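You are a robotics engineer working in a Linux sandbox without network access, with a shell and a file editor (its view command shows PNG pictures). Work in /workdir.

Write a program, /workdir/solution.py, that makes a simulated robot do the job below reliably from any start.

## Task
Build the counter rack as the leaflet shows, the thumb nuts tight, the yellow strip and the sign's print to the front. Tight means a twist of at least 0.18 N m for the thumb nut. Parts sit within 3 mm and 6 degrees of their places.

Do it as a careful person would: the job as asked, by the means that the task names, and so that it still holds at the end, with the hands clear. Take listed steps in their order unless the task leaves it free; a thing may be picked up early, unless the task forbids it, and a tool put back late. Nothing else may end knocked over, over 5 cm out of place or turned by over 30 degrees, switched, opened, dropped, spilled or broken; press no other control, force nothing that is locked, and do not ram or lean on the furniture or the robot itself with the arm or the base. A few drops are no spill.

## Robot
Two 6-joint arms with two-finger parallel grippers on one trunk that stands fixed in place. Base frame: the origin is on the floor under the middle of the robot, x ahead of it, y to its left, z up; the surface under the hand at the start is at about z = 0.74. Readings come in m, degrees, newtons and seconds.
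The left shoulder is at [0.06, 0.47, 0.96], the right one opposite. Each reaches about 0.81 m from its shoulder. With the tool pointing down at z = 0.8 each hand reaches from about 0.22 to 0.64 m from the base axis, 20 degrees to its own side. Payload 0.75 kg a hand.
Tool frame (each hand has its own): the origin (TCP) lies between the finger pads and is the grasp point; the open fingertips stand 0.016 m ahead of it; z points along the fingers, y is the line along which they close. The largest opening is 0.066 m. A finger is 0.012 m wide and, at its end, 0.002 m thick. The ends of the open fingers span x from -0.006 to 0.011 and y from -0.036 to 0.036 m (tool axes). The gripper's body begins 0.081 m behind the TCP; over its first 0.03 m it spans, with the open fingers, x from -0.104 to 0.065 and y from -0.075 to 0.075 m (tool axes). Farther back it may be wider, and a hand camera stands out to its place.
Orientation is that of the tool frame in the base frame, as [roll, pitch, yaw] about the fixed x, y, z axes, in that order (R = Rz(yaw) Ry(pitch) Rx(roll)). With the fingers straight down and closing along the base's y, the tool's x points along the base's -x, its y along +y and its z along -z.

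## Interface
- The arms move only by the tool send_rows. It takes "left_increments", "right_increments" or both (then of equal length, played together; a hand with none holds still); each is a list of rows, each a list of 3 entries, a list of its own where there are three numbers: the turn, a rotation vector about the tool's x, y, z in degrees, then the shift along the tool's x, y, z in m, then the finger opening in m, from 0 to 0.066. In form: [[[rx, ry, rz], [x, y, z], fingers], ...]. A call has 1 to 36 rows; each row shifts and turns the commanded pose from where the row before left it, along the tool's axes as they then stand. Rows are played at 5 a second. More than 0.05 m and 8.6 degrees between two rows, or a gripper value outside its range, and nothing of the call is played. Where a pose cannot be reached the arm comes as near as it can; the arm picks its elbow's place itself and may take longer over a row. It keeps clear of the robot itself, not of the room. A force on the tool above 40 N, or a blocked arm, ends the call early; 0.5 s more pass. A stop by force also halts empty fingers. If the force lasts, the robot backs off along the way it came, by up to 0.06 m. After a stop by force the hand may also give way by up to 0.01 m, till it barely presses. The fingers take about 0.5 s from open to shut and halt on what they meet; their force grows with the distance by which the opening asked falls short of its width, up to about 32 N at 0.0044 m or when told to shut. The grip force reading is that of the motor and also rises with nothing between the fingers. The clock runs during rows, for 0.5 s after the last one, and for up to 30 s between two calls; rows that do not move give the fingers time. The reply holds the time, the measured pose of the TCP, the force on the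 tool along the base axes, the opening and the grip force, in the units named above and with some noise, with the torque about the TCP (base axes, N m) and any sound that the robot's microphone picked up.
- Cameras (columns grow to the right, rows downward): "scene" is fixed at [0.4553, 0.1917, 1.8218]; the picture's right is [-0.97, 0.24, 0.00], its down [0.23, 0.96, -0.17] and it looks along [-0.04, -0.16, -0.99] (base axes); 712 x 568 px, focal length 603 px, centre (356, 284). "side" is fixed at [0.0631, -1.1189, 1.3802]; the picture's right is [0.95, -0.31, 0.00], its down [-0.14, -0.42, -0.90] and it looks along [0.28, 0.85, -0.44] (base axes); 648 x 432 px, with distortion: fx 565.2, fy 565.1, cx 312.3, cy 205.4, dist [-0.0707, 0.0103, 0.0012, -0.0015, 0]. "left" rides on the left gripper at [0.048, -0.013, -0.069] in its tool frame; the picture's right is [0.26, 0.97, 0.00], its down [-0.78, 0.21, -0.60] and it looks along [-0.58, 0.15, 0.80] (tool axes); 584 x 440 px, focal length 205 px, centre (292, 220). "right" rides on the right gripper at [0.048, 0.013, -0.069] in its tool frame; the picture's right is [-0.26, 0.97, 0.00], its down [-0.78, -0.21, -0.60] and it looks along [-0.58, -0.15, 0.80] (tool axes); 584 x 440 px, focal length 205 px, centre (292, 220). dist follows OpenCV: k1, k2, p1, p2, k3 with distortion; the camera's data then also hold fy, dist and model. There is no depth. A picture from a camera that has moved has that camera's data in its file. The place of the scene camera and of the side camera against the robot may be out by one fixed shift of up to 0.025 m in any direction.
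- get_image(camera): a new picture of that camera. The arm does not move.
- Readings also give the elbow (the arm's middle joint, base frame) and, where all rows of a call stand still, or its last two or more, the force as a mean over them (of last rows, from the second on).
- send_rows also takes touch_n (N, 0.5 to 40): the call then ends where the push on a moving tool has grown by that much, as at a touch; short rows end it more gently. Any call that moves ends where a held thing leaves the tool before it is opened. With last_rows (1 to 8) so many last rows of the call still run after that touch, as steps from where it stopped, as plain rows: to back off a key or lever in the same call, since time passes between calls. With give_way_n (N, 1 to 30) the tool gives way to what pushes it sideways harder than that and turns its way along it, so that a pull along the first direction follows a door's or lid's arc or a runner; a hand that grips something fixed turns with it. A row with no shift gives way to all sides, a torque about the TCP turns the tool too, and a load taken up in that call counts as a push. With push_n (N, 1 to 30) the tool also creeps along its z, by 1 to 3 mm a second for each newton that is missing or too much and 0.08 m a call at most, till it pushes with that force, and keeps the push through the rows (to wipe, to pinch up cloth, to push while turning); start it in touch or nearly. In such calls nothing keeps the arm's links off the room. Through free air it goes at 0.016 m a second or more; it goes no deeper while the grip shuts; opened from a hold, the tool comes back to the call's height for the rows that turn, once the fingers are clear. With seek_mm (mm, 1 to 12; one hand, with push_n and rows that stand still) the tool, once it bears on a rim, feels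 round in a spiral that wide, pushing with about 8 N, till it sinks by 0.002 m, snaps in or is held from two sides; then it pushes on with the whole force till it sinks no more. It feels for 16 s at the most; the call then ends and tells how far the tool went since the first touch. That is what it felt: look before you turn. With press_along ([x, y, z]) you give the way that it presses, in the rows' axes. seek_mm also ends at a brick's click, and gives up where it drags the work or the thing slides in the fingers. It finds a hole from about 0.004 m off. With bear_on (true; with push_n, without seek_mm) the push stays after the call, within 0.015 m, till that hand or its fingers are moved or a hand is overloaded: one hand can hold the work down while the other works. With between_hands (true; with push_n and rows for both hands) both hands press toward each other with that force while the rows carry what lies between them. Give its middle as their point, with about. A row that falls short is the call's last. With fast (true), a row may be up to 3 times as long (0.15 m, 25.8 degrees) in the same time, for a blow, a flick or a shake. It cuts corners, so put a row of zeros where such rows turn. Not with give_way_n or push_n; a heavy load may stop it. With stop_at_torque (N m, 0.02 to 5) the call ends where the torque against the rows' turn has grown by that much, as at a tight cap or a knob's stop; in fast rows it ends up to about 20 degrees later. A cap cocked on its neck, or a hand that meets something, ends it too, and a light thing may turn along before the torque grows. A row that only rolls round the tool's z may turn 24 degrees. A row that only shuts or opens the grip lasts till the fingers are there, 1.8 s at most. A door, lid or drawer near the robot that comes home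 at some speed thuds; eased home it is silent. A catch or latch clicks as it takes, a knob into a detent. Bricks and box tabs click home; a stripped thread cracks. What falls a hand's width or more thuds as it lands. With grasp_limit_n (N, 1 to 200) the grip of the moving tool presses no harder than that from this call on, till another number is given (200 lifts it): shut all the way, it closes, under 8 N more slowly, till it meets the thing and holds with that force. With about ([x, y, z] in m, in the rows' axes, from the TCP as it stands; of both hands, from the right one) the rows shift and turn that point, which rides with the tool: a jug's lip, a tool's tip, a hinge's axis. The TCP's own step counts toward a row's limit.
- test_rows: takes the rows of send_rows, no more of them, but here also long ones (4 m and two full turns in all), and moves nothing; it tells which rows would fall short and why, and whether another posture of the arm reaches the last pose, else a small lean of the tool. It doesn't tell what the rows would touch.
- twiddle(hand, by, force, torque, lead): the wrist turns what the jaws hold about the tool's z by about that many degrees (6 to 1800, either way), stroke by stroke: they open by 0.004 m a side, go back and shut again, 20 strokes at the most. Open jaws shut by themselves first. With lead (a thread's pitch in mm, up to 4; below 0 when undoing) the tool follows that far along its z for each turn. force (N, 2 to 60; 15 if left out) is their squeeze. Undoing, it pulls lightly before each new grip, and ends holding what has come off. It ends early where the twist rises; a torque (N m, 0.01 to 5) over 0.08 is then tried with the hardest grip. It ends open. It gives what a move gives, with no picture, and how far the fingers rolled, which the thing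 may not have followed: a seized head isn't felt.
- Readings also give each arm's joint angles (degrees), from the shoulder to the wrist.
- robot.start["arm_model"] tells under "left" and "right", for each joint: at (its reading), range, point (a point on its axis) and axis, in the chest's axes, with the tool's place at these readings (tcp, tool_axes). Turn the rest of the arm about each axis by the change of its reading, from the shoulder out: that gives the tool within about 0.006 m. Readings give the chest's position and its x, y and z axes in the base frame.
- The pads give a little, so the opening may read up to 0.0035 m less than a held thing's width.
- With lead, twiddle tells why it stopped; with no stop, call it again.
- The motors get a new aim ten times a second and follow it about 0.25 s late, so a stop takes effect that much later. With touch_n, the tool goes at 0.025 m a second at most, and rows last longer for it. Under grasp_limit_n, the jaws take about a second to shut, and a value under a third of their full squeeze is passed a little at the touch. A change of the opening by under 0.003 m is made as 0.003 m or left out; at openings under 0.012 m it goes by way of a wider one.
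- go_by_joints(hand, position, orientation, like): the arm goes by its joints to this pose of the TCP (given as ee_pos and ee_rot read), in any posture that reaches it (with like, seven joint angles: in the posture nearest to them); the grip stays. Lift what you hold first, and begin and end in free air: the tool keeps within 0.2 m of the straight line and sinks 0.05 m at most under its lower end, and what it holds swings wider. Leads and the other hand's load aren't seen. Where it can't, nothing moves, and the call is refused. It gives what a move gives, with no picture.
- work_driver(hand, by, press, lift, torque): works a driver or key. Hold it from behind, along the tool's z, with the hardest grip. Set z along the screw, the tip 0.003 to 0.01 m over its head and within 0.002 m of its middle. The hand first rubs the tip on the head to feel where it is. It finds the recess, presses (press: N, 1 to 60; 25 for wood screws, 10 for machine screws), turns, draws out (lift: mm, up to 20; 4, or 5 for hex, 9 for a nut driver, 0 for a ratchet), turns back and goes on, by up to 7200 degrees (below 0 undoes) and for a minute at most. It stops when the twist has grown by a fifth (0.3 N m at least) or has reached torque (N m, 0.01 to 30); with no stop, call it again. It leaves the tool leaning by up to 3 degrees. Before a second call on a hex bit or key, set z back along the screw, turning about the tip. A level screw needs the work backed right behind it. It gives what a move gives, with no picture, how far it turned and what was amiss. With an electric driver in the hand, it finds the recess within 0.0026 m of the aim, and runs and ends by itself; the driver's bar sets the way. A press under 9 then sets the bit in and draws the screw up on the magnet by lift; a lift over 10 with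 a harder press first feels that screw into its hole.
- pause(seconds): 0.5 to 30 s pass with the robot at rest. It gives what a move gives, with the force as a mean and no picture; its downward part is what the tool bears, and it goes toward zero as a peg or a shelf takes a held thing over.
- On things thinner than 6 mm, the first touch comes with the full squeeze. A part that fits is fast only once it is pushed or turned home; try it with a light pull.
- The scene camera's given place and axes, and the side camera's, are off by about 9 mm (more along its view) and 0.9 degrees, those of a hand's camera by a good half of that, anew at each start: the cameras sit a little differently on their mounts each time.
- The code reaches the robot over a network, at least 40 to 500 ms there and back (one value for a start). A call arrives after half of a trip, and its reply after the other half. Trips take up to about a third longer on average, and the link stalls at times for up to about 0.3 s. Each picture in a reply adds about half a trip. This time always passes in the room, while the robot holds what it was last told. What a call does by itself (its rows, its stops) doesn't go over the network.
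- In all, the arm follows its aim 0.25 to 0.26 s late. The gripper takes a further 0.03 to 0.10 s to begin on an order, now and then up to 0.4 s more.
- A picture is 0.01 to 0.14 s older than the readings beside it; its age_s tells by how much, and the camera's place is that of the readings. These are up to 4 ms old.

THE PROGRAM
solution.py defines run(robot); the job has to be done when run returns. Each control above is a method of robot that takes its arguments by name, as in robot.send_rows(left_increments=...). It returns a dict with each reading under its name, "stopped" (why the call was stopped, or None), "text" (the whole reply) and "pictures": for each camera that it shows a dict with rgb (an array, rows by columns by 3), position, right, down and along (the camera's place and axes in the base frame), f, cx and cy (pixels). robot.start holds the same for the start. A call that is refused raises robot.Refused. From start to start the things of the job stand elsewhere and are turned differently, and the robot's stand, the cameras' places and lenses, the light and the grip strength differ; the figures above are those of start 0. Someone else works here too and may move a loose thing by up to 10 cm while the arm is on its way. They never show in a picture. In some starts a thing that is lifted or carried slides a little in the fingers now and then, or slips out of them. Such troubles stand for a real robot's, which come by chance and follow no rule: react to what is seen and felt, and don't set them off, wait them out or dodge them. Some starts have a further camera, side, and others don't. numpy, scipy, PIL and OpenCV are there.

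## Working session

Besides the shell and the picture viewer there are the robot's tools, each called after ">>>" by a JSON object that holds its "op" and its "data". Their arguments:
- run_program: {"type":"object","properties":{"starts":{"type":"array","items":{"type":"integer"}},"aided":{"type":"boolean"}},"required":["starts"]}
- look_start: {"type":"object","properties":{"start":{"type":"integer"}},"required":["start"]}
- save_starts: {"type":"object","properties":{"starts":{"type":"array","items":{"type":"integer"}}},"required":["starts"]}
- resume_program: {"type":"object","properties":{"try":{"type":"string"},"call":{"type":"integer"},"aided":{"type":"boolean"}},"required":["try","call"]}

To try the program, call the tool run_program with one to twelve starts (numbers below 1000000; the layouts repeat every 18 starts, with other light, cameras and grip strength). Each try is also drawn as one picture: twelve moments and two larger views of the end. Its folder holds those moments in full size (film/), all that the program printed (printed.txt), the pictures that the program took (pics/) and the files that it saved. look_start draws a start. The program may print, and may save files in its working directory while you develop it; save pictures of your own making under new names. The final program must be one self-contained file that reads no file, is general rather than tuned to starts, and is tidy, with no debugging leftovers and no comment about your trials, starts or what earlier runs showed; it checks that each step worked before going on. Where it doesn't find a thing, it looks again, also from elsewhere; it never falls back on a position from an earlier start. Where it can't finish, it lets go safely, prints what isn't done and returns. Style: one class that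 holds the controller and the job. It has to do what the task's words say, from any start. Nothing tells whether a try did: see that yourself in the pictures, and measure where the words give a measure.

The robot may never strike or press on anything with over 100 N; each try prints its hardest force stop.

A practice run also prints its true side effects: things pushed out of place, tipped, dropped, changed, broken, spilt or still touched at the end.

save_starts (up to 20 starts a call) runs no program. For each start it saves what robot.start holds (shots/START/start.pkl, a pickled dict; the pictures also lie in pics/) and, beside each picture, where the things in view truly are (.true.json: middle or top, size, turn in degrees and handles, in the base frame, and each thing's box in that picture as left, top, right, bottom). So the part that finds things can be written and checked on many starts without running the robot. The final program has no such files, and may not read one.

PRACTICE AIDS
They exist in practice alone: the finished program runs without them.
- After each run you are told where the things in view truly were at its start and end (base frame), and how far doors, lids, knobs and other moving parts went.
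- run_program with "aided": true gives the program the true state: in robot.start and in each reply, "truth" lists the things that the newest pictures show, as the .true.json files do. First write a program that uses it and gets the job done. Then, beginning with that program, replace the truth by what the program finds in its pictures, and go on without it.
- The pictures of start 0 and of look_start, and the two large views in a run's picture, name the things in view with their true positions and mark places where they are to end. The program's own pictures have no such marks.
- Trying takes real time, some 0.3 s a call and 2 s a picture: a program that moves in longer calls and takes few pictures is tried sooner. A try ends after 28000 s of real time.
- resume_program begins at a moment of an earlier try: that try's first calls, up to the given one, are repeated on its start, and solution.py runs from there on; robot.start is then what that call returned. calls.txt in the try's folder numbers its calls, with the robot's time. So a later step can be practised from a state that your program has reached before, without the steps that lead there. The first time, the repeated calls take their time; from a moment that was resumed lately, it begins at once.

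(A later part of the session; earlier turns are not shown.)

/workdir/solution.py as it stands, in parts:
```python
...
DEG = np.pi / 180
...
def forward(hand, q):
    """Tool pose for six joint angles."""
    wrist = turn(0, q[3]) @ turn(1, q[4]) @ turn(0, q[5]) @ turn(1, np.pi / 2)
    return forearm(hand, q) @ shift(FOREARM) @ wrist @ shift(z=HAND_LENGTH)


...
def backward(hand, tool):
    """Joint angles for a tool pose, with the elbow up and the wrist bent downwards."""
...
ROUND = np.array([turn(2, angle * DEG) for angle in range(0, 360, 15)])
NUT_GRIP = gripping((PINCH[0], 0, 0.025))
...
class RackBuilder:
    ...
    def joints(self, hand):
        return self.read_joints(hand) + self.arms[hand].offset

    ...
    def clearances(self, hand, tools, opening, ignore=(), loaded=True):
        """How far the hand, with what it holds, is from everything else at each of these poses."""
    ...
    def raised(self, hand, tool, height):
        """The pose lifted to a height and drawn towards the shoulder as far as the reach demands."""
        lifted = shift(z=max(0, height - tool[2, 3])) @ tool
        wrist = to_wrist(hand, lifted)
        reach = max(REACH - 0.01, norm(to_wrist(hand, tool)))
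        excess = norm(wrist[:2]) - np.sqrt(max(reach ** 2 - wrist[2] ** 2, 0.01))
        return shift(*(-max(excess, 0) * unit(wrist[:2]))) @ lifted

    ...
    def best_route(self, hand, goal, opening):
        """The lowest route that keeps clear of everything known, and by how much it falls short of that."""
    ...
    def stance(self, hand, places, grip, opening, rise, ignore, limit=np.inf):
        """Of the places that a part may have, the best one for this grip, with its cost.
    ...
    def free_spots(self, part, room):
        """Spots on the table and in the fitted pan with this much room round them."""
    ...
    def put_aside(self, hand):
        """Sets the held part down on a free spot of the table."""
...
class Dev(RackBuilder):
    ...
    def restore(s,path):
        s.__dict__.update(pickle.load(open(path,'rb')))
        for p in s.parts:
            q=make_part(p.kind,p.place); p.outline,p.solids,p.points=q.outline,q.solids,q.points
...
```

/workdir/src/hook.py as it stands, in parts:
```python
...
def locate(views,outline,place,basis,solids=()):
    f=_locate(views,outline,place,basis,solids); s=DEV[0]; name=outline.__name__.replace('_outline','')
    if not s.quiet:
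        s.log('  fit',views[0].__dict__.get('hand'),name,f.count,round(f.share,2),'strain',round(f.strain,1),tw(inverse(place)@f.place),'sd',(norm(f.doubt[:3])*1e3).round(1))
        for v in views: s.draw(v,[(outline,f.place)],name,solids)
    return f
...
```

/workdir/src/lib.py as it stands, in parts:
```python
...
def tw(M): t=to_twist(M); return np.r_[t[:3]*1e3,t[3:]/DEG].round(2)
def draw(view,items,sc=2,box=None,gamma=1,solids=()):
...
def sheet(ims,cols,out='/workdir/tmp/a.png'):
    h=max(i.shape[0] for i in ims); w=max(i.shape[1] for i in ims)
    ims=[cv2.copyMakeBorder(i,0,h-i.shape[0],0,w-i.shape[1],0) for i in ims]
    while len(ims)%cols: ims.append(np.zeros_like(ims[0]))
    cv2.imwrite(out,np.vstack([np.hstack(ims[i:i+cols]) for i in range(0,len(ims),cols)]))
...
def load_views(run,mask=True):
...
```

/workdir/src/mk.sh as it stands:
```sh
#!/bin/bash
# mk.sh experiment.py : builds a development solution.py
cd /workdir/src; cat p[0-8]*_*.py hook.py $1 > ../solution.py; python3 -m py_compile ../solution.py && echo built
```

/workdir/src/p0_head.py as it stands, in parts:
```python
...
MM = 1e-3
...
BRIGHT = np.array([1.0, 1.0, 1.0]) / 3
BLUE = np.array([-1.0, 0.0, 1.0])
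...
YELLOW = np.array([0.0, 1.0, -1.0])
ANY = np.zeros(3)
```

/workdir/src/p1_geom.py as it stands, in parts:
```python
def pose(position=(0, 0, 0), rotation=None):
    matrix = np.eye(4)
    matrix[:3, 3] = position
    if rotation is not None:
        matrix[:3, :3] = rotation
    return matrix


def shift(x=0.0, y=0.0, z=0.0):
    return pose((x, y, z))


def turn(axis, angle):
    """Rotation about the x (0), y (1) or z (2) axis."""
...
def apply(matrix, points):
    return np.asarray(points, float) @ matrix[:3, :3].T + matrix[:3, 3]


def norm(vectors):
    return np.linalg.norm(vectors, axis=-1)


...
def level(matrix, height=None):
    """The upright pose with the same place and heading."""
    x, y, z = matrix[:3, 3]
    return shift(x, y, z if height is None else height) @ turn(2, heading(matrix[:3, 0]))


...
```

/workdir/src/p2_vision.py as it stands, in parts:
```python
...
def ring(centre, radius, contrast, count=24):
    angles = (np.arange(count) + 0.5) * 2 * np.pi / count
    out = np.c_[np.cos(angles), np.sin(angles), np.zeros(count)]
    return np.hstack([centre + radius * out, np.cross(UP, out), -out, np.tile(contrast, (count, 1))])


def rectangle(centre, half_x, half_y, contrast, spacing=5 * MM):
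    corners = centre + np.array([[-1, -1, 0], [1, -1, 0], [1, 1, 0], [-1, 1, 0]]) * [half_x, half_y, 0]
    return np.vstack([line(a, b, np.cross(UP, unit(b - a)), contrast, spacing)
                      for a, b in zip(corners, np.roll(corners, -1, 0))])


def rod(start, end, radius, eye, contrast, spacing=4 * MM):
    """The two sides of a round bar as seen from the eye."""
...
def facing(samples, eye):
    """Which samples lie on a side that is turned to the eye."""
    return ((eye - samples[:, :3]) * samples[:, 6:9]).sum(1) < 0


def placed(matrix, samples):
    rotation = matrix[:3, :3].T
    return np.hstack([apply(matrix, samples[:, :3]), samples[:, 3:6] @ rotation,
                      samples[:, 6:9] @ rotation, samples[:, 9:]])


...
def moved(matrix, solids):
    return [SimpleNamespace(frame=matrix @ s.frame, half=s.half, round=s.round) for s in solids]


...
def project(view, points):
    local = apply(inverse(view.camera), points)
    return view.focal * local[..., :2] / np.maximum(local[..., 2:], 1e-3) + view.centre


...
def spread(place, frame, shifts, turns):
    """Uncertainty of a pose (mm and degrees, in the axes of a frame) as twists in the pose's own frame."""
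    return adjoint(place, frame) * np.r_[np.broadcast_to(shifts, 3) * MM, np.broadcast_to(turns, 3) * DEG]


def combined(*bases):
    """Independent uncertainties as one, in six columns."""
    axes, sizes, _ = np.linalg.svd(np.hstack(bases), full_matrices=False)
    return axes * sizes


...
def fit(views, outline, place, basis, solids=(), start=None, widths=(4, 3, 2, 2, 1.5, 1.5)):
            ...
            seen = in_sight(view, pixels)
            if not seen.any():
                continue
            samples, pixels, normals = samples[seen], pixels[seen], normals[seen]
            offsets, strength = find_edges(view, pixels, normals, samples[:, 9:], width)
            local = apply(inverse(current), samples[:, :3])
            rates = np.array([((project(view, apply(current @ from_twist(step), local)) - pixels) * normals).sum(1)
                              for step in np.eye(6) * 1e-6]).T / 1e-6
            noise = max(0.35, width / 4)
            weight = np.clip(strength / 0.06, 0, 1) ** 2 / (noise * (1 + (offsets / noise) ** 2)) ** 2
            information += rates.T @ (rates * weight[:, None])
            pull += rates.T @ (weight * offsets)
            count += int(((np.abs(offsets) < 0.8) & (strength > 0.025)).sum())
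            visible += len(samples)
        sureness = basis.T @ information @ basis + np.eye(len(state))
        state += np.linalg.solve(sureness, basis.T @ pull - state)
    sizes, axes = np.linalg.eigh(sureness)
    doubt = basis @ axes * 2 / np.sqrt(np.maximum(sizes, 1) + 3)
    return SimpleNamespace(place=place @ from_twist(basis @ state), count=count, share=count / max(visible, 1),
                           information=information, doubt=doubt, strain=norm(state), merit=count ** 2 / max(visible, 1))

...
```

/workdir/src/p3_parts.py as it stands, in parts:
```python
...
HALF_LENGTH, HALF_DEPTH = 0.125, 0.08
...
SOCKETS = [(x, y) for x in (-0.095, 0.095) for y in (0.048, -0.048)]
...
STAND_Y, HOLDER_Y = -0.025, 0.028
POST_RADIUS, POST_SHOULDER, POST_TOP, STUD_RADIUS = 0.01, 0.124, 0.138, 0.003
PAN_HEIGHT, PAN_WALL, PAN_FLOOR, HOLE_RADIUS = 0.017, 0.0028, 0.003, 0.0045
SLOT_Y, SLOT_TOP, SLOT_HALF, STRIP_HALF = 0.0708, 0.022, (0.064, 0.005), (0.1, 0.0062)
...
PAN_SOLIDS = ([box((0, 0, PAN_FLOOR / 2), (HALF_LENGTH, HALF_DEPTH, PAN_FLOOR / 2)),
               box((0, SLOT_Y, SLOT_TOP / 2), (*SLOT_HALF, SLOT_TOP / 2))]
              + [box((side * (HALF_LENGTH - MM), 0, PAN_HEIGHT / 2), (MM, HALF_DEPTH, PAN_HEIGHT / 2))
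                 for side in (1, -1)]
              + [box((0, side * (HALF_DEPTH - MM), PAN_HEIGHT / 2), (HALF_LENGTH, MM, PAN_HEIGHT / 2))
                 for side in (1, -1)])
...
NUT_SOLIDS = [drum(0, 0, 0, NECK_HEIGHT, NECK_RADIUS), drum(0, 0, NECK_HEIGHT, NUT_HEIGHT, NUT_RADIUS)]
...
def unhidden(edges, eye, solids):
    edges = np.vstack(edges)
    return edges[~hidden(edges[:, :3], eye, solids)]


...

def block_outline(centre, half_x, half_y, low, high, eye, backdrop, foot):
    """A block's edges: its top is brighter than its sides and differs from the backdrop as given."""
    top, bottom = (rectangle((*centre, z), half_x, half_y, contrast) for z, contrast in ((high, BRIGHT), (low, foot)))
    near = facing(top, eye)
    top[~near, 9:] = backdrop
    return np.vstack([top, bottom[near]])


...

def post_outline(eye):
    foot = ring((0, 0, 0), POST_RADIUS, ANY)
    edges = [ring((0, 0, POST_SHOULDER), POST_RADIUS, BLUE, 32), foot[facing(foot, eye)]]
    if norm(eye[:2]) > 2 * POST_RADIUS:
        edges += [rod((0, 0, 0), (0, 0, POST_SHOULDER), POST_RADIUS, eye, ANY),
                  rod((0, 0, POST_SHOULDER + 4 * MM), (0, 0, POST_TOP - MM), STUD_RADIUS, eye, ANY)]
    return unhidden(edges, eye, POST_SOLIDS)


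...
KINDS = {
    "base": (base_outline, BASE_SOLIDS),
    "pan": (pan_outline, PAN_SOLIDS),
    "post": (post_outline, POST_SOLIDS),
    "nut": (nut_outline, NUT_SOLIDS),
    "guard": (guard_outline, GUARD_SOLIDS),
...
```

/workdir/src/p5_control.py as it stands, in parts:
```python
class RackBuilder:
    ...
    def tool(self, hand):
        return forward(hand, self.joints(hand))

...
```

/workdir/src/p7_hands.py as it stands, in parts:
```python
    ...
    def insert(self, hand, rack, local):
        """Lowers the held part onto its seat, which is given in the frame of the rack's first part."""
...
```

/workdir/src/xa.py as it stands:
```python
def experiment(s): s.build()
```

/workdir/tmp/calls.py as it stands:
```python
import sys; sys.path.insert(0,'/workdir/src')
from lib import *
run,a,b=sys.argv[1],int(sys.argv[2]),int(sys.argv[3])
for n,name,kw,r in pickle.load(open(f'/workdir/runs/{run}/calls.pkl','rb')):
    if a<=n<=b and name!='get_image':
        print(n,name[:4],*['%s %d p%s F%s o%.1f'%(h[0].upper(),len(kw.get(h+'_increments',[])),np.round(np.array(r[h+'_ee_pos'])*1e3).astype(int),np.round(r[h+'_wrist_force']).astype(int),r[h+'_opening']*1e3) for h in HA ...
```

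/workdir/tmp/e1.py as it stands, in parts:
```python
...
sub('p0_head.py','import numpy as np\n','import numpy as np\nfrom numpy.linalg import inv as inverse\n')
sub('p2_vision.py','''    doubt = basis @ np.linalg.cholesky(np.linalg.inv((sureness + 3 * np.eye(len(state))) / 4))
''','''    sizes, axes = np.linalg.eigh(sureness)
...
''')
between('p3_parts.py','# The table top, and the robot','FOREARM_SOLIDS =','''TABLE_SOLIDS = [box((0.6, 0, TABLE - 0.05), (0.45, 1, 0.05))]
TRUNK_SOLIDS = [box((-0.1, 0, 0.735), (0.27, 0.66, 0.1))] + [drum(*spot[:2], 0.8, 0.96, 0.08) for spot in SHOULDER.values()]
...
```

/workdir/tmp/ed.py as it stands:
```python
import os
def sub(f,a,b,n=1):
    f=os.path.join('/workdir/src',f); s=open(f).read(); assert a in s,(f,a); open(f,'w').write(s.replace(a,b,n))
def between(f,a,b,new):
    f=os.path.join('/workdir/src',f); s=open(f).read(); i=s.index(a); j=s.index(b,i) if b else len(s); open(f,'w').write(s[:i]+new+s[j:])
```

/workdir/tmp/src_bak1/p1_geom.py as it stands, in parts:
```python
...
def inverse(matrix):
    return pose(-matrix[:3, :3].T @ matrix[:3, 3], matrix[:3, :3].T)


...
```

View /workdir/tmp/a.png

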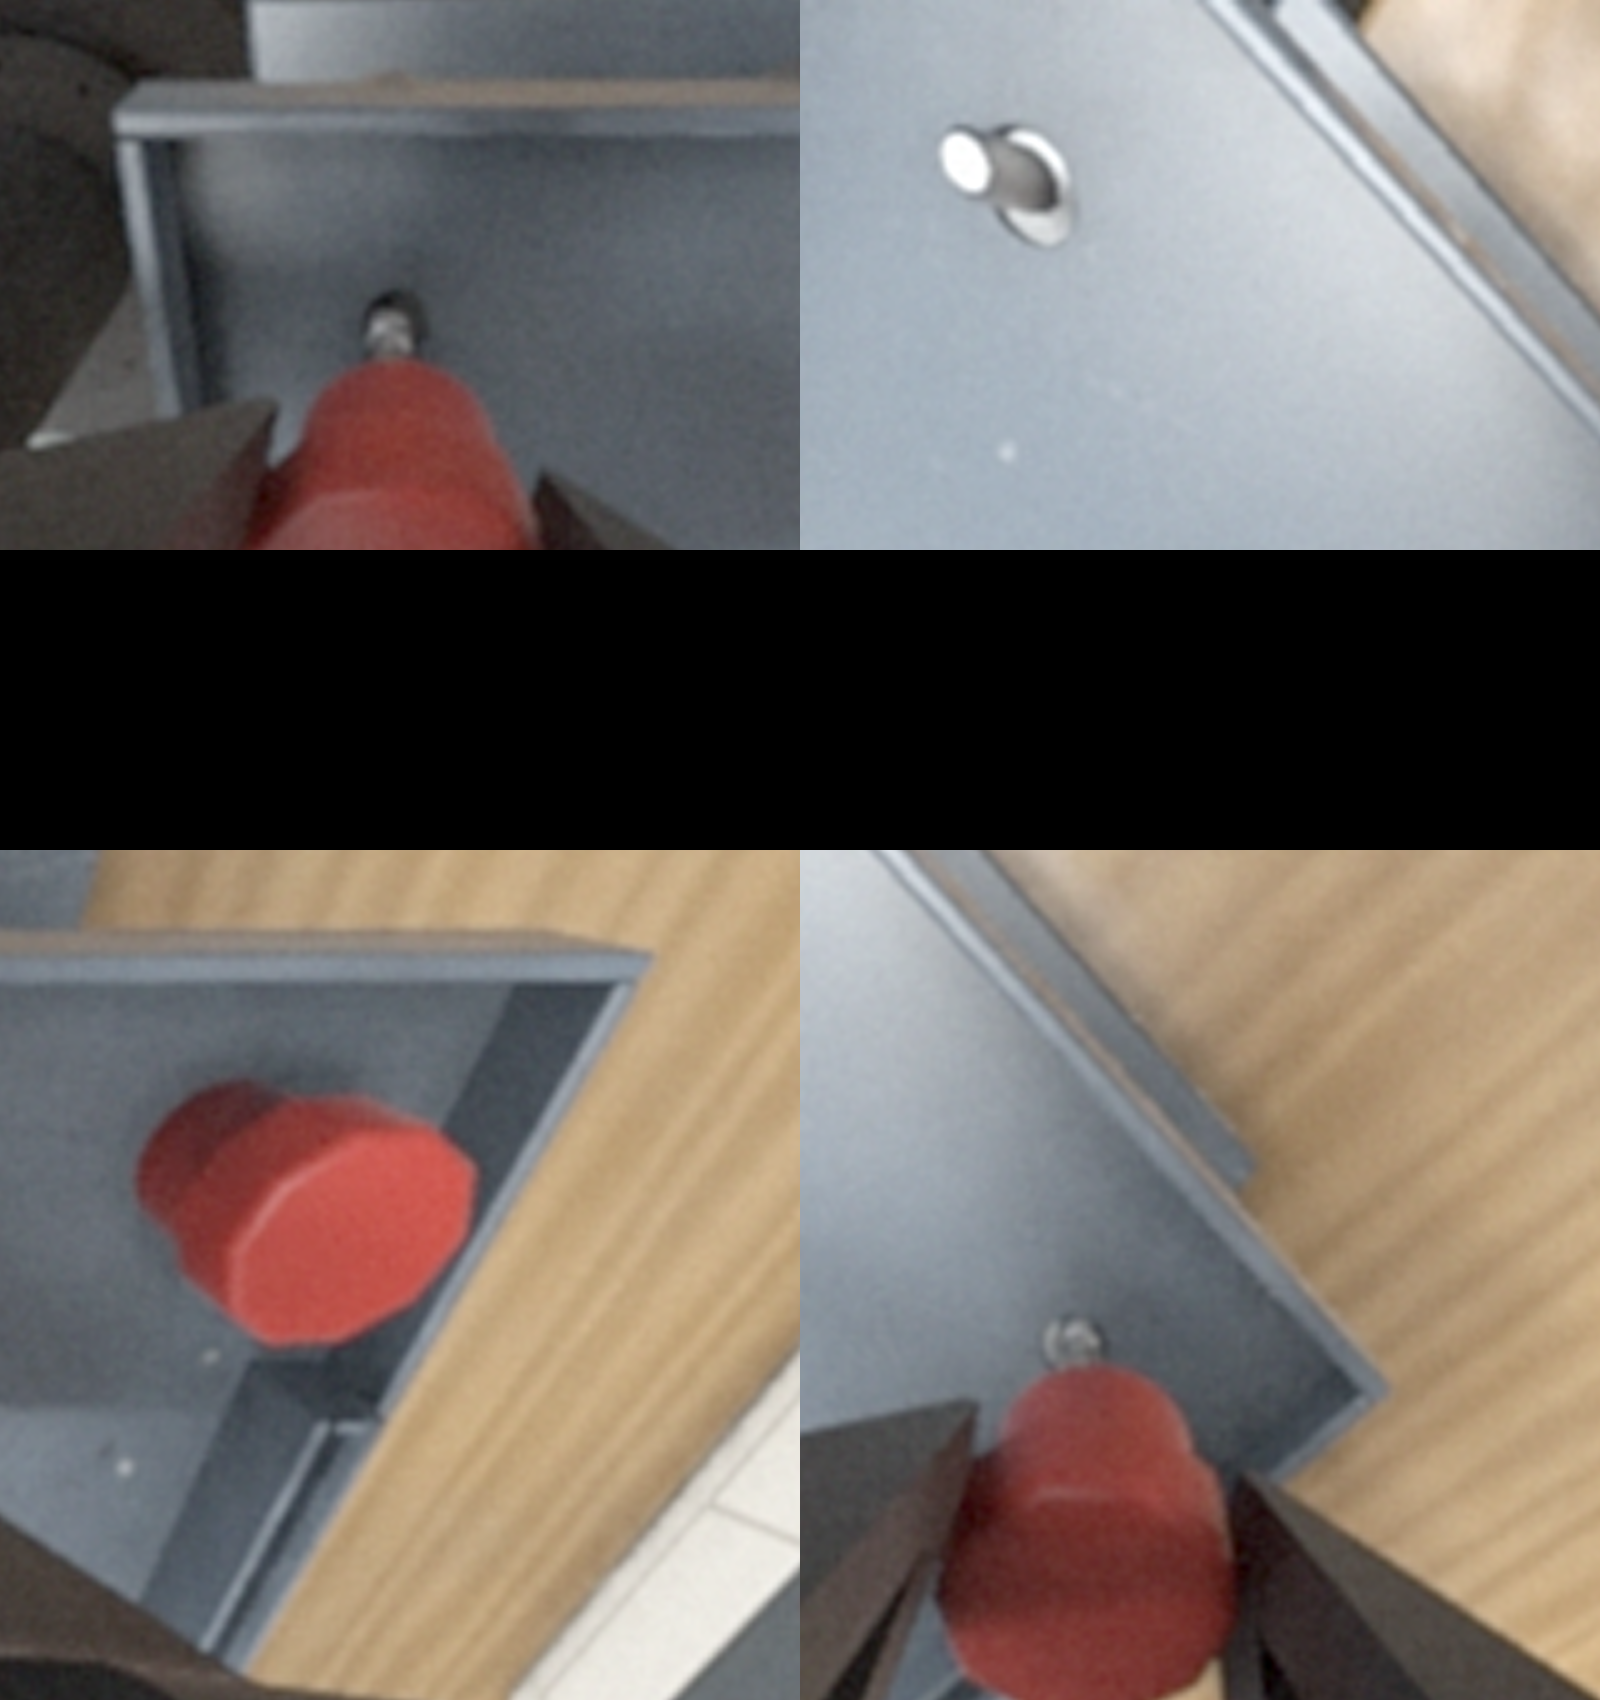

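```bash
cd /workdir/tmp; cat > t12.py <<'E'
import sys; sys.path.insert(0,'/workdir/src')
from lib import *
V={v.n:v for v in load_views('025_start14')}
def make(nearc,innerc,floorc):
  def pan2(eye):
    rim, floor = (rectangle((0, 0, z), HALF_LENGTH - PAN_WALL, HALF_DEPTH - PAN_WALL, sign * BRIGHT) for z, sign in ((PAN_HEIGHT, -1), (PAN_FLOOR, 1)))
    far = ~facing(rim, eye)
    top, bottom = (rectangle((0,0, z), HALF_LENGTH, HALF_DEPTH, contrast) for z, contrast in ((PAN_HEIGHT, BLUE), (0, ANY)))
    near = facing(top, eye); top[near,9:]=nearc
    if innerc is not None: rim[~far,9:]=innerc
    edges = [top,bottom[near], rim if innerc is not None else rim[far], floor[far], block_outline((0, SLOT_Y), *SLOT_HALF, PAN_FLOOR, SLOT_TOP, eye, ANY, -BRIGHT)]
    edges += [ring((x, y, PAN_FLOOR), HOLE_RADIUS, ANY, 16) for x, y in SOCKETS]
    if eye[1] < -HALF_DEPTH - 0.05 * norm(eye):
        wall = shift(0, -HALF_DEPTH, PAN_HEIGHT / 2) @ turn(0, np.pi / 2)
        edges.append(placed(wall, rectangle((0, 0, 0), *STRIP_HALF, YELLOW, 4 * MM)))
    return unhidden(edges, eye, PAN_SOLIDS)
  return pan2
M={'old':pan_outline,'b+':make(BLUE+BRIGHT,-BRIGHT,0),'b':make(BLUE,-BRIGHT,0),'any':make(BLUE+.5*BRIGHT,ANY,0)}
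P0=V[42].parts[1][1]; P0=level(V[66].parts[1][1],.880); rng=np.random.default_rng(1); ims=[]
for n in (62,64,66,74,79,81,143,148,202,204,211,217,224,238):
    v=V[n]; sol=[s for k,p in v.parts if k in('post','nut') for s in moved(p,KINDS[k][1])]
    h=v.hold[v.hand]
    if h: sol+=moved(v.tool@h[1],NUT_SOLIDS)
    out=[]
    for k,o in M.items():
        R=[]
        for j in range(4):
            g=shift(*np.random.default_rng(j).normal(0,.0025,2))@P0
            f=locate([v],o,g,combined(spread(g,pose(g[:3,3]),(4,4,1.5),(.2,.2,1)),spread(g,v.camera,1.5,.3)),sol); R.append((apply(f.place,(-.095,0,0))-apply(P0,(-.095,0,0)),f.share))
        a=np.array([r[0] for r in R])*1e3; out.append('%s %.2f %s s%.1f'%(k,np.mean([r[1] for r in R]),np.median(a,0).round(1),norm(a.std(0))))
        if k=='b+' and n in(79,204,217,64): ims.append(draw(v,[(o,f.place)],2,(60,0,520,300),.7,sol))
    print(n,' | '.join(out))
sheet(ims,2)
E
python3 t12.py
```

```text
62 old 0.67 [ 3.3 -3.3 -3.6] s5.5 | b+ 0.78 [ 1.  -1.4 -2. ] s0.2 | b 0.78 [ 0.6 -1.6 -1.7] s0.1 | any 0.78 [ 0.9 -1.4 -2. ] s0.2
64 old 0.80 [ 1.2 -0.1  0.3] s0.1 | b+ 0.74 [ 1.2 -0.   0.3] s0.0 | b 0.69 [ 1.2 -0.   0.3] s0.0 | any 0.71 [ 1.2 -0.   0.3] s0.0
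66 old 0.88 [ 0.3 -0.6  0.5] s0.0 | b+ 0.91 [ 0.3 -0.7  0.6] s0.0 | b 0.90 [ 0.2 -0.8  0.7] s0.0 | any 0.90 [ 0.3 -0.7  0.6] s0.0
74 old 0.52 [ 0.  -1.4  0.2] s0.3 | b+ 0.50 [ 0.1 -1.3  0.3] s0.3 | b 0.55 [-0.  -0.9  0.3] s0.6 | any 0.59 [ 0.  -1.1  0.2] s0.1
79 old 0.36 [ 0.7 -0.9 -0.2] s3.0 | b+ 0.41 [ 0.8 -0.8 -0.4] s0.3 | b 0.48 [ 0.7 -1.2 -0.4] s0.7 | any 0.50 [ 0.8 -1.1 -0.4] s0.1
81 old 0.40 [ 0.8  1.1 -0.7] s2.2 | b+ 0.44 [ 1.4 -1.1 -0.8] s0.5 | b 0.61 [ 1.7 -1.  -0.6] s0.3 | any 0.52 [ 1.5 -1.4 -0.6] s0.3
143 old 0.49 [-1.1 -1.   0.4] s0.2 | b+ 0.45 [-0.9 -1.   0.3] s0.9 | b 0.59 [-1.1 -1.1  0.3] s0.3 | any 0.61 [-1.  -1.4  0.4] s0.2
148 old 0.43 [ 0.  -1.5 -0.5] s3.0 | b+ 0.34 [ 0.5 -0.9 -0.3] s3.3 | b 0.62 [-0.  -0.6 -0.3] s1.1 | any 0.44 [-0.4 -0.9 -0.5] s0.8
202 old 0.79 [2.  0.1 0.3] s0.0 | b+ 0.70 [2.  0.1 0.3] s0.0 | b 0.69 [2.  0.2 0.2] s0.0 | any 0.72 [2.  0.1 0.3] s0.0
204 old 0.81 [ 1.2 -0.3  0.7] s0.0 | b+ 0.85 [ 1.3 -0.3  0.7] s0.0 | b 0.84 [ 1.1 -0.4  0.8] s0.0 | any 0.86 [ 1.2 -0.3  0.7] s0.0
211 old 0.47 [ 2.4 -3.5 -1.1] s3.3 | b+ 0.68 [ 0.9 -0.2  0.6] s0.0 | b 0.70 [ 1.  -0.1  0.3] s0.1 | any 0.69 [ 0.9 -0.2  0.6] s0.0
217 old 0.45 [ 2.  -3.4 -0.6] s2.9 | b+ 0.54 [1.9 0.1 0.1] s0.6 | b 0.58 [ 1.4  0.1 -0.2] s1.0 | any 0.58 [1.7 0.1 0.3] s1.1
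224 old 0.44 [ 3.2 -7.3 -1.6] s3.1 | b+ 0.57 [ 1.3 -0.4  0.9] s0.3 | b 0.59 [ 1.2 -0.5  0.5] s0.4 | any 0.59 [ 1.3 -0.4  0.9] s0.2
238 old 0.54 [ 0.6 -0.2 -0.1] s0.5 | b+ 0.63 [ 0.6 -0.1  0.6] s0.3 | b 0.66 [ 0.6 -0.1  0.5] s0.3 | any 0.66 [ 0.5 -0.1  0.6] s0.3
```

View /workdir/tmp/a.png

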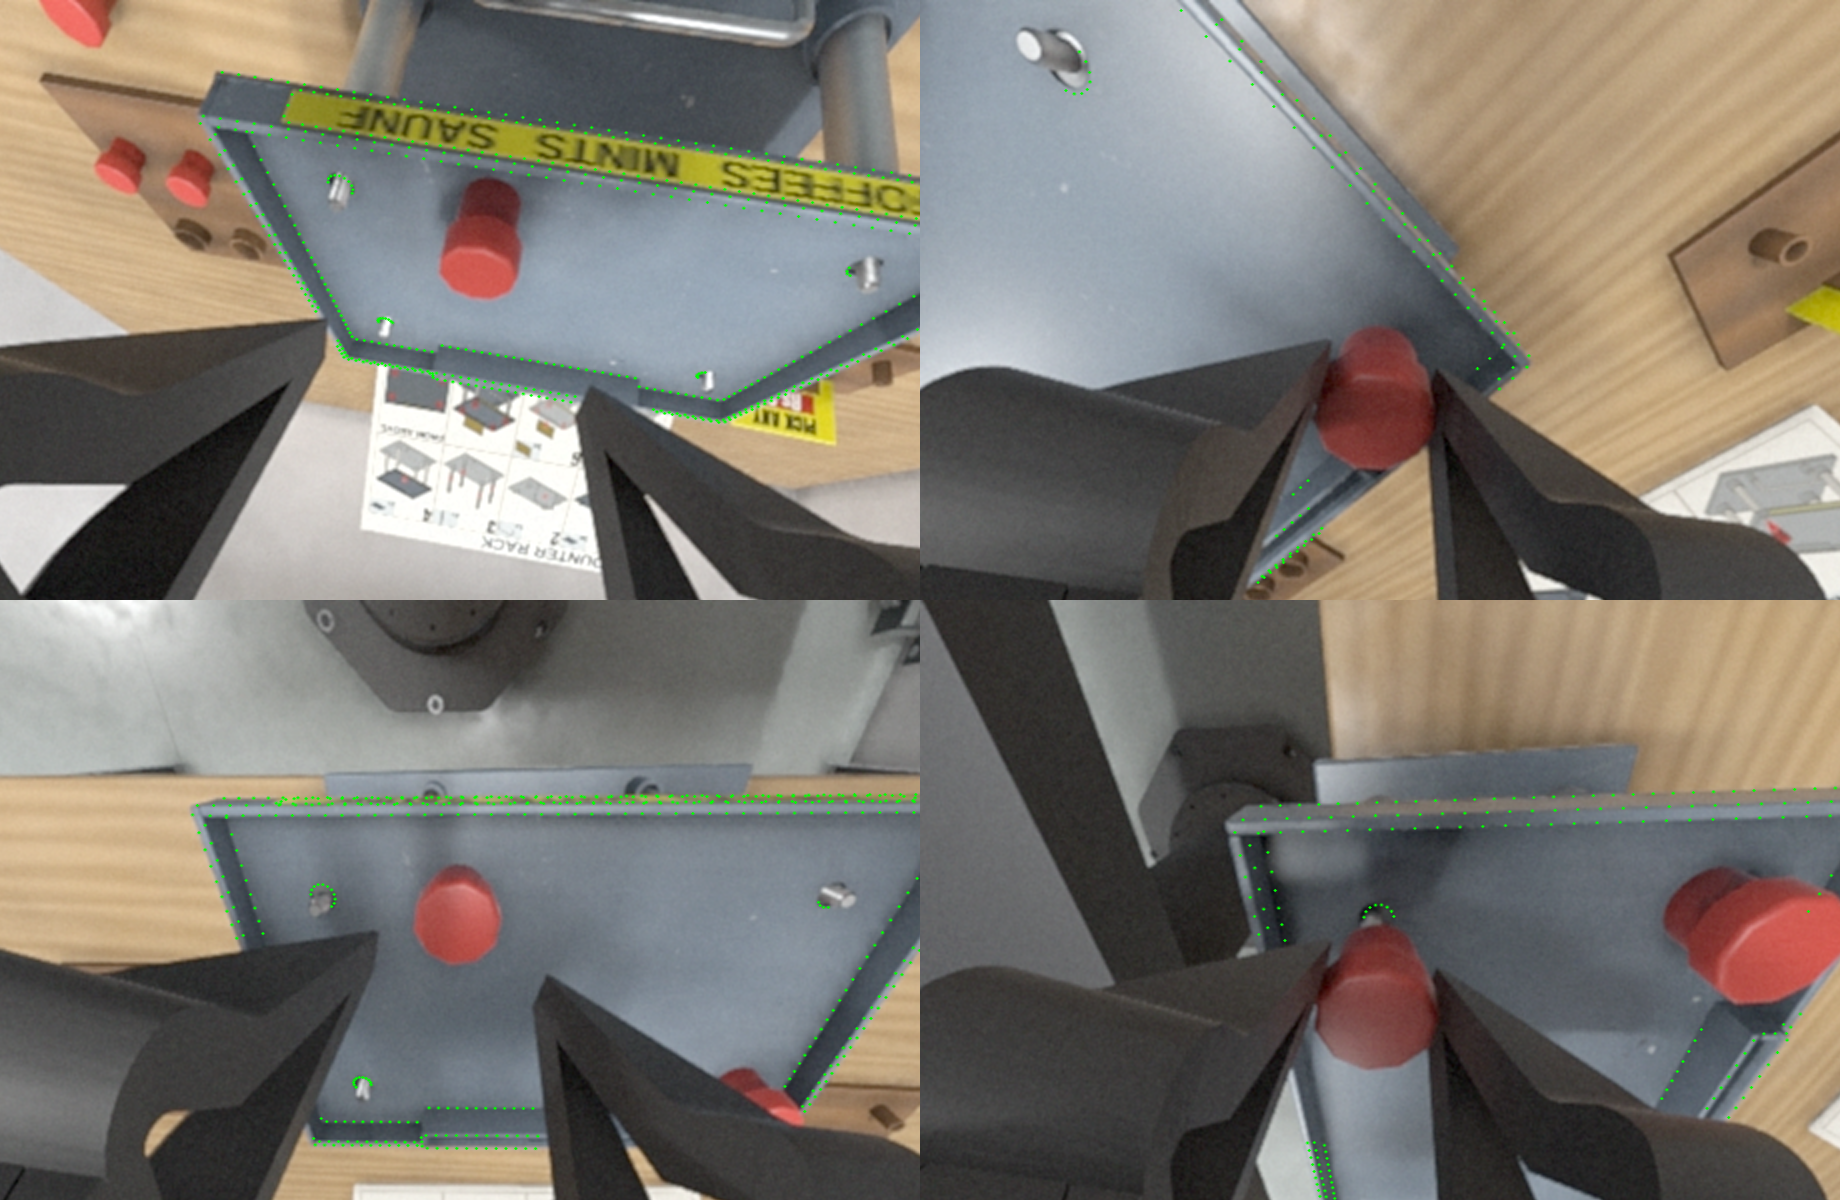

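```bash
cd /workdir/tmp; cat > e3.py <<'E'
from ed import *
between('p3_parts.py','def block_outline(','def post_outline(','''def block_outline(centre, half_x, half_y, low, high, eye, backdrop, flank, foot):
    """A block's edges, with the contrasts of its top against the backdrop and its sides, and of its foot."""
    top, bottom = (rectangle((*centre, z), half_x, half_y, contrast) for z, contrast in ((high, flank), (low, foot)))
    near = facing(top, eye)
    top[~near, 9:] = backdrop
    return np.vstack([top, bottom[near]])


def pan_outline(eye):
    rim, floor = (rectangle((0, 0, z), HALF_LENGTH - PAN_WALL, HALF_DEPTH - PAN_WALL, sign * BRIGHT)
                  for z, sign in ((PAN_HEIGHT, -1), (PAN_FLOOR, 1)))
    rim[facing(rim, eye), 9:] = ANY
    edges = [block_outline((0, 0), HALF_LENGTH, HALF_DEPTH, 0, PAN_HEIGHT, eye, BLUE, BLUE + BRIGHT / 2, ANY),
             block_outline((0, SLOT_Y), *SLOT_HALF, PAN_FLOOR, SLOT_TOP, eye, ANY, BRIGHT, -BRIGHT),
             rim, floor[~facing(floor, eye)]]
    edges += [ring((x, y, PAN_FLOOR), HOLE_RADIUS, ANY, 16) for x, y in SOCKETS]
    if eye[1] < -HALF_DEPTH - 0.05 * norm(eye):
        wall = shift(0, -HALF_DEPTH, PAN_HEIGHT / 2) @ turn(0, np.pi / 2)
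        edges.append(placed(wall, rectangle((0, 0, 0), *STRIP_HALF, YELLOW, 4 * MM)))
    return unhidden(edges, eye, PAN_SOLIDS)


def stud_outline(eye):
    return np.vstack([rod((0, 0, POST_SHOULDER + PAN_FLOOR), (0, 0, POST_TOP), STUD_RADIUS, eye, ANY, MM),
                      ring((0, 0, POST_TOP), STUD_RADIUS, ANY, 20)])


''')
sub('p2_vision.py','''            noise = max(0.35, width / 4)
''','''            grain = np.hypot(0.32, 0.25 * MM * view.focal / norm(samples[:, :3] - view.camera[:3, 3]))
            noise = np.maximum(grain, width / 4)
''')
sub('p2_vision.py','(np.abs(offsets) < 0.8)','(np.abs(offsets) < 2.2 * grain)')
E
python3 e3.py; cat > t13.py <<'E'
import sys; sys.path.insert(0,'/workdir/src')
from lib import *
V={v.n:v for v in load_views('025_start14')}
P0=level(V[66].parts[1][1],.880); ims=[]
for n in (42,62,64,66,72,74,79,81,131,133,135,141,143,148,200,202,204,209,211,217,224,238):
    v=V[n]; sol=[s for k,p in v.parts if k in('post','nut') for s in moved(p,KINDS[k][1])]; ns=[s for k,p in v.parts if k in('nut',) for s in moved(p,KINDS[k][1])]
    h=v.hold[v.hand]
    if h: sol+=moved(v.tool@h[1],NUT_SOLIDS); ns+=moved(v.tool@h[1],NUT_SOLIDS)
    g=shift(.002,-.002)@P0
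    f=locate([v],pan_outline,g,combined(spread(g,pose(g[:3,3]),(4,4,1.5),(.2,.2,1)),spread(g,v.camera,1.5,.3)),sol); out=[]
    for k,s in enumerate(SOCKETS):
        p=f.place@shift(*s,-POST_SHOULDER); u=project(v,apply(p,(0,0,.13)))
        q=locate([v],stud_outline,p,spread(p,p,(1,1,.3),0),ns+moved(f.place,PAN_SOLIDS[1:]))
        out.append('%12s %.2f'%(tw(inverse(p)@q.place)[:2].round(1),q.share) if q.count>15 else ' '*17)
        if q.count>15 and n in(64,66,74,204,211,202) and k<2+(n==66): ims.append(draw(v,[(stud_outline,q.place)],10,(u[0]-16,u[1]-16,u[0]+16,u[1]+16),.7,ns))
    print('%3d %.2f'%(n,f.share),((apply(f.place,(-.095,0,0))-apply(P0,(-.095,0,0)))*1e3).round(1),'|'.join(out))
sheet(ims,5)
E
python3 t13.py
```

```text
 42 0.76 [ 6.4  0.2 -0.3]    [0.2 0.1] 0.64|   [0.6 0.4] 0.55|   [0.6 0.2] 0.71|   [0.6 0.4] 0.52
 62 0.80 [ 0.9 -1.5 -2. ]                  |                 | [-1.1 -0.3] 0.83| [-0.3  0.3] 0.67
 64 0.74 [ 1.2 -0.1  0.3]  [-0.3 -0.6] 0.50| [ 1.5 -0.8] 0.43| [-0.3 -0.2] 0.52| [-1.5 -1.9] 0.69
 66 0.93 [ 0.3 -0.7  0.7]                  |   [1.  0.3] 0.57|                 | [-1.4 -1.2] 0.83
 72 0.89 [ 0.2 -1.3  0.8]                  | [ 1.2 -0.5] 0.50|                 | [-1.8 -0.7] 0.86
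 74 0.66 [ 0.2 -1.2  0.6]                  | [-0.8  0.5] 0.48|                 |                 
 79 0.57 [ 1.  -1.1 -0.6]                  | [-0.6 -1. ] 0.45|                 |                 
 81 0.64 [ 2.1 -1.6 -0.2]                  |                 |                 |                 
131 0.71 [ 0.5 -2.8 -2.7]    [0.8 0.2] 0.45|                 | [-0.3 -0.2] 0.55| [-0.7 -1.6] 0.55
133 0.77 [ 0.3 -0.2  0.3]    [0.6 0.3] 0.62|   [1.  0.3] 0.45| [ 0.4 -1.1] 0.43| [-1.  -0.6] 0.57
135 0.63 [-0.3 -1.7 -0.8]  [ 0.1 -0.3] 0.52|                 | [-0.8 -0.8] 0.67|                 
141 0.77 [ 1.3 -3.6 -2.1]                  |                 | [-0.6 -0.8] 0.69|                 
143 0.69 [-1.1 -1.3  0.4]  [-0.9  0.2] 0.79|                 |                 |                 
148 0.60 [-0.8 -0.9 -1.4]                  |                 |                 |                 
200 0.86 [ 1.8 -1.2 -1.8]                  |                 | [-1.3  1.2] 0.76| [-1.3  1.1] 0.60
202 0.75 [2.  0.1 0.3]                  |                 |                 | [-0.6 -0.5] 0.74
204 0.88 [ 1.2 -0.3  0.7]                  | [ 1.3 -0.6] 0.43| [-0.9  1.2] 0.60| [-1.   0.4] 0.79
209 0.86 [ 1.  -0.8  1. ]                  |   [1.4 0.3] 0.40| [-1.1  0.4] 0.80| [ 0.6 -1.2] 0.50
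211 0.72 [ 0.9 -0.2  0.6]                  | [-0.5 -0.9] 0.88|                 |                 
217 0.55 [ 1.6 -0.2 -0.5]                  |                 |                 | [ 0.4 -0.8] 0.50
224 0.62 [ 1.2 -0.6  0.3]                  |                 |                 | [-0.2  0.1] 0.48
238 0.70 [ 0.4 -0.4 -0.1]                  |                 |                 | [-0.   0.1] 0.52
```

View /workdir/tmp/a.png

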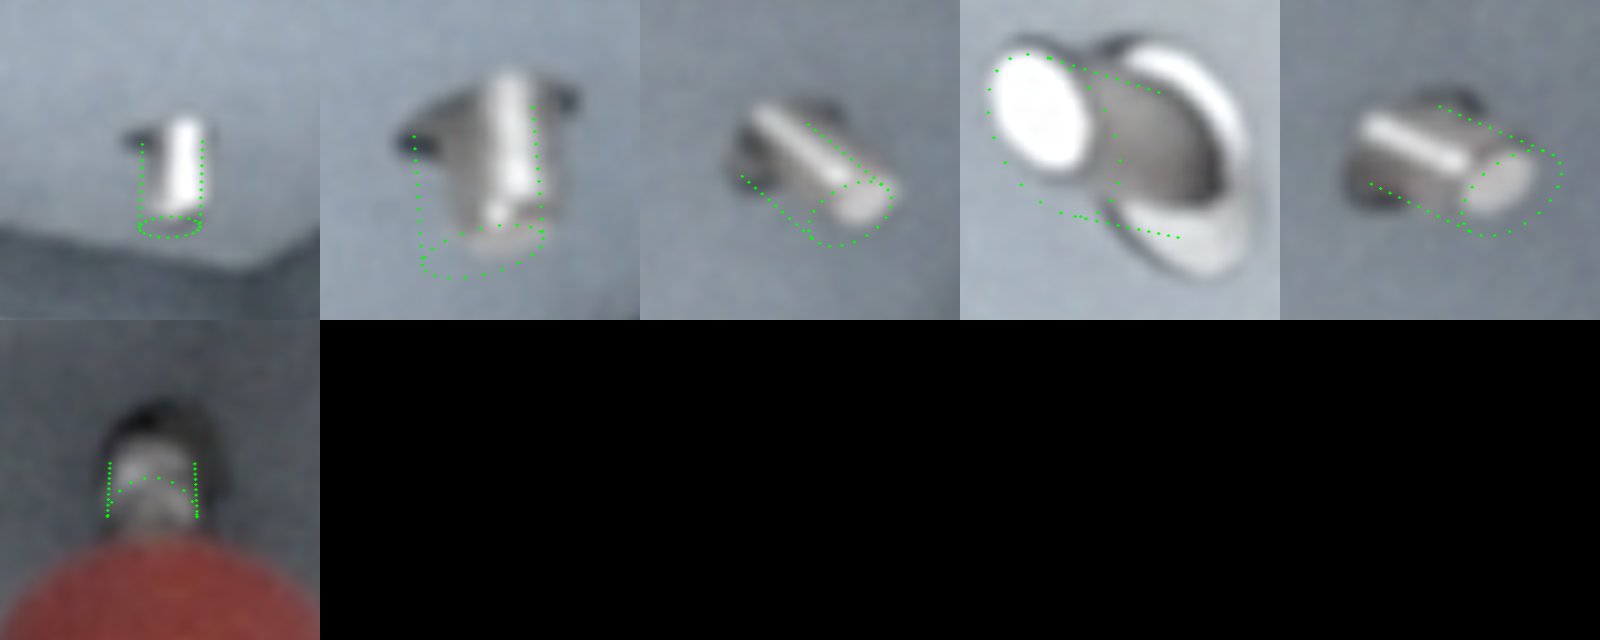

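```bash
cd /workdir/tmp; python3 - <<'E'
from ed import *
between('p3_parts.py','def stud_outline(','def post_outline(','''def stud_outline(eye):
    tip, neck = (ring((0, 0, POST_TOP - bevel), STUD_RADIUS - 0.9 * MM + bevel, -BLUE, 24) for bevel in (0, 0.9 * MM))
    far = tip if norm(eye[:2]) > eye[2] - POST_TOP else neck
    return np.vstack([rod((0, 0, POST_SHOULDER + PAN_FLOOR + MM), (0, 0, POST_TOP - MM), STUD_RADIUS, eye, -BLUE, 0.7 * MM),
                      far[~facing(far, eye)]])


''')
E
python3 t13.py
```

```text
 42 0.76 [ 6.4  0.2 -0.3]  [-0.4 -0.8] 0.97| [-0.5 -0.7] 0.97| [ 0.6 -0.4] 0.72|   [0.1 0.3] 0.59
 62 0.80 [ 0.9 -1.5 -2. ]  [-1.7 -1.3] 0.76|                 | [-0.8  0.2] 0.81| [-0.6  1. ] 0.46
 64 0.74 [ 1.2 -0.1  0.3]  [-1.1 -0.7] 0.64| [-0.5 -0.5] 0.50| [-0.7 -0.3] 0.97| [-1.5 -1.3] 0.94
 66 0.93 [ 0.3 -0.7  0.7]                  | [ 0.2 -0.8] 1.00|                 | [-1.9 -0.3] 0.64
 72 0.89 [ 0.2 -1.3  0.8]                  | [ 0.3 -1. ] 0.81|                 | [-1.9  0. ] 0.64
 74 0.66 [ 0.2 -1.2  0.6]                  |                 |                 |                 
 79 0.57 [ 1.  -1.1 -0.6]                  | [-0.8 -1.5] 0.44|                 |                 
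 81 0.64 [ 2.1 -1.6 -0.2]                  | [-1.6 -1.2] 0.62|                 |                 
131 0.71 [ 0.5 -2.8 -2.7]  [-1.9 -1.2] 0.47|                 | [-0.4 -0.6] 0.64| [ 0.  -1.1] 0.50
133 0.77 [ 0.3 -0.2  0.3]  [-0.2 -0.2] 0.69| [ 0.3 -0.5] 0.89| [ 0.1 -0.1] 0.61| [-1.4 -1.7] 0.64
135 0.63 [-0.3 -1.7 -0.8]  [-1.  -0.2] 0.69|                 | [-0.1 -0.2] 0.64|                 
141 0.77 [ 1.3 -3.6 -2.1]                  |                 | [-0.8 -0.1] 0.69|                 
143 0.69 [-1.1 -1.3  0.4]                  |                 |                 |                 
148 0.60 [-0.8 -0.9 -1.4]                  |                 |                 |                 
200 0.86 [ 1.8 -1.2 -1.8]                  |                 | [-2.1  0.8] 0.86| [-0.4  1.6] 0.73
202 0.75 [2.  0.1 0.3]                  |                 | [-1.4  0.6] 1.00| [-0.4 -0.4] 0.92
204 0.88 [ 1.2 -0.3  0.7]                  |                 |                 | [-0.7  1.1] 0.83
209 0.86 [ 1.  -0.8  1. ]                  | [ 1.2 -1.2] 0.61| [-2.2  0.6] 0.90|                 
211 0.72 [ 0.9 -0.2  0.6]                  |                 |                 |                 
217 0.55 [ 1.6 -0.2 -0.5]                  |                 |                 | [-0.1  0.4] 0.61
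224 0.62 [ 1.2 -0.6  0.3]                  |                 |                 | [-0.4  1.4] 0.81
238 0.70 [ 0.4 -0.4 -0.1]                  |                 |                 |   [0.6 1.7] 1.00
```

View /workdir/tmp/a.png

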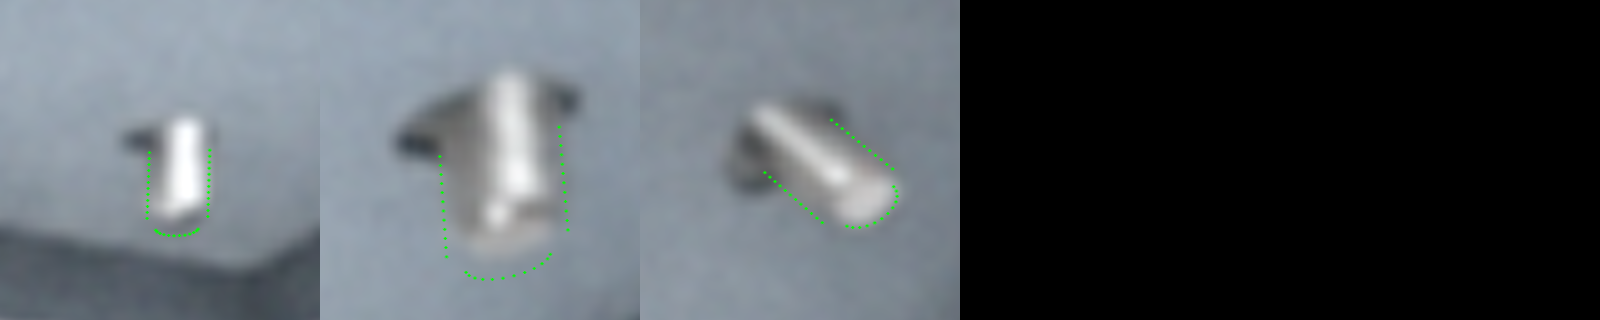

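```bash
cd /workdir/tmp; python3 - <<'E'
from ed import *
between('p3_parts.py','def stud_outline(','def post_outline(','')
sub('p3_parts.py','0.01, 0.124, 0.138, 0.003','0.01, 0.125, 0.138, 0.003')
E
cd ../src; ./mk.sh xa.py; cat > /workdir/tmp/t14.py <<'E'
import sys,os,glob,json,pickle,time; import numpy as np,cv2
src=open('/workdir/solution.py').read(); os.chdir('/tmp'); exec(src)
run,ck=sys.argv[1:3]
C=pickle.load(open('/workdir/runs/%s/calls.pkl'%run,'rb'))
b=Dev(SimpleNamespace(start=C[-1][3],Refused=KeyError)); b.restore('/workdir/runs/%s/ck_%s.pkl'%(run,ck))
hand='left'; arm=b.arms[hand]; print(tw(arm.hold@NUT_GRIP))
spots = b.free_spots(arm.held, 0.03 + norm(arm.held.points[:, :2]).max())
seats = np.array([pose(spot) @ spin for spot in spots for spin in ROUND[::2]])
seat = b.stance(hand, seats, inverse(arm.hold), .042, 0.02, [arm.held])[1]; print(seat[:3,3])
tool=seat@inverse(arm.hold); goal=b.raised(hand,tool,tool[2,3]+.03); print(backward(hand,goal)/DEG,b.joints(hand)/DEG)
lack,path=b.best_route(hand,goal,.026); print(lack)
T=[forward(hand,q) for q in path]; g=b.clearances(hand,T,.026)
for t,x in list(zip(T,g))[::3]: print(t[:3,3],round(x,4))
E
python3 /workdir/tmp/t14.py 025_start14 nut2
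```

```text
builtTraceback (most recent call last):
  File "/workdir/tmp/t14.py", line 5, in <module>
    b=Dev(SimpleNamespace(start=C[-1][3],Refused=KeyError)); b.restore('/workdir/runs/%s/ck_%s.pkl'%(run,ck))
  File "<string>", line 2060, in __init__
  File "<string>", line 909, in __init__
  File "<string>", line 1001, in lose_aim
  File "<string>", line 928, in joints
  File "<string>", line 925, in read_joints
  File "<string>", line 921, in read_pose
KeyError: 'left_ee_rot'
```

```bash
cd /workdir/tmp; sed -i "s/start=C\[-1\]\[3\]/start=[c for c in C if c[1]=='send_rows'][-1][3]/" t14.py; python3 t14.py 025_start14 nut2
```

```text
[-2.3 -0.6 -3.1 -0.4  8.1  0.2]
[0.388 0.644 0.74 ]
[ 28.1185  17.8565 122.21    -0.3157  31.8137  -1.7802] [ 41.2977  -7.2795 100.2055   0.1987  87.3014  41.0518]
-0.004999999999999956
[0.3    0.6816 1.0501] 0.046
[0.3164 0.685  1.0229] 0.046
[0.3382 0.6862 0.9817] 0.046
[0.3562 0.683  0.9405] 0.046
[0.3701 0.6761 0.9   ] 0.046
[0.3797 0.666  0.8607] 0.046
[0.385  0.6533 0.8232] 0.046
[0.3861 0.6436 0.7996] 0.03
```

```bash
cd /workdir/tmp; cat >> t14.py <<'E'
def tr(hand,goal,*a,**k):
    print('goal',goal[:3,3]); lack,path=b.best_route(hand,goal,.026); print(lack,len(path))
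    T=[forward(hand,q) for q in path]; g=b.clearances(hand,T,.026)
    for t,x in list(zip(T,g))[::3]: print(t[:3,3],round(x,4))
    raise SystemExit
b.travel=tr; b.put_aside(hand)
E
python3 t14.py 025_start14 nut2 | tail -12; cp /workdir/runs/025_start14/solution.py /tmp/old_solution.py 2>/dev/null; ls /workdir/runs/025_start14 | grep -v jpg; python3 calls.py 025_start14 240 254
```

```text
[0.385  0.6533 0.8232] 0.046
[0.3861 0.6436 0.7996] 0.03
goal [0.3861 0.6436 0.7996]
-0.004999999999999956 22
[0.3    0.6816 1.0501] 0.046
[0.3164 0.685  1.0229] 0.046
[0.3382 0.6862 0.9817] 0.046
[0.3562 0.683  0.9405] 0.046
[0.3701 0.6761 0.9   ] 0.046
[0.3797 0.666  0.8607] 0.046
[0.385  0.6533 0.8232] 0.046
[0.3861 0.6436 0.7996] 0.03
calls.pkl
calls.txt
ck_nut1.pkl
ck_nut2.pkl
ck_thetoppan.pkl
film
film.png
log.txt
pics
printed.txt
solution.py
views.pkl
241 send L 3 p[309 189 920] F[-3  4 -1] o26.4 
242 send L 7 p[309 190 967] F[-1  0 -8] o26.4 
243 send R 3 p[ 302 -687 1052] F[ 4 -3  4] o42.4 
244 send L 17 p[ 297  685 1049] F[ 0  0 -8] o26.4 
246 send L 3 p[ 296  686 1050] F[4 2 3] o26.4 
247 send R 3 p[ 301 -687 1050] F[ 5 -4  4] o42.4 
249 send L 3 p[ 296  686 1050] F[2 1 0] o26.4 
250 send R 3 p[ 300 -688 1049] F[ 5 -3  4] o42.4 
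252 send L 3 p[ 296  686 1050] F[1 0 1] o26.4 
253 send R 3 p[ 300 -687 1048] F[ 4 -4  5] o42.4 
```

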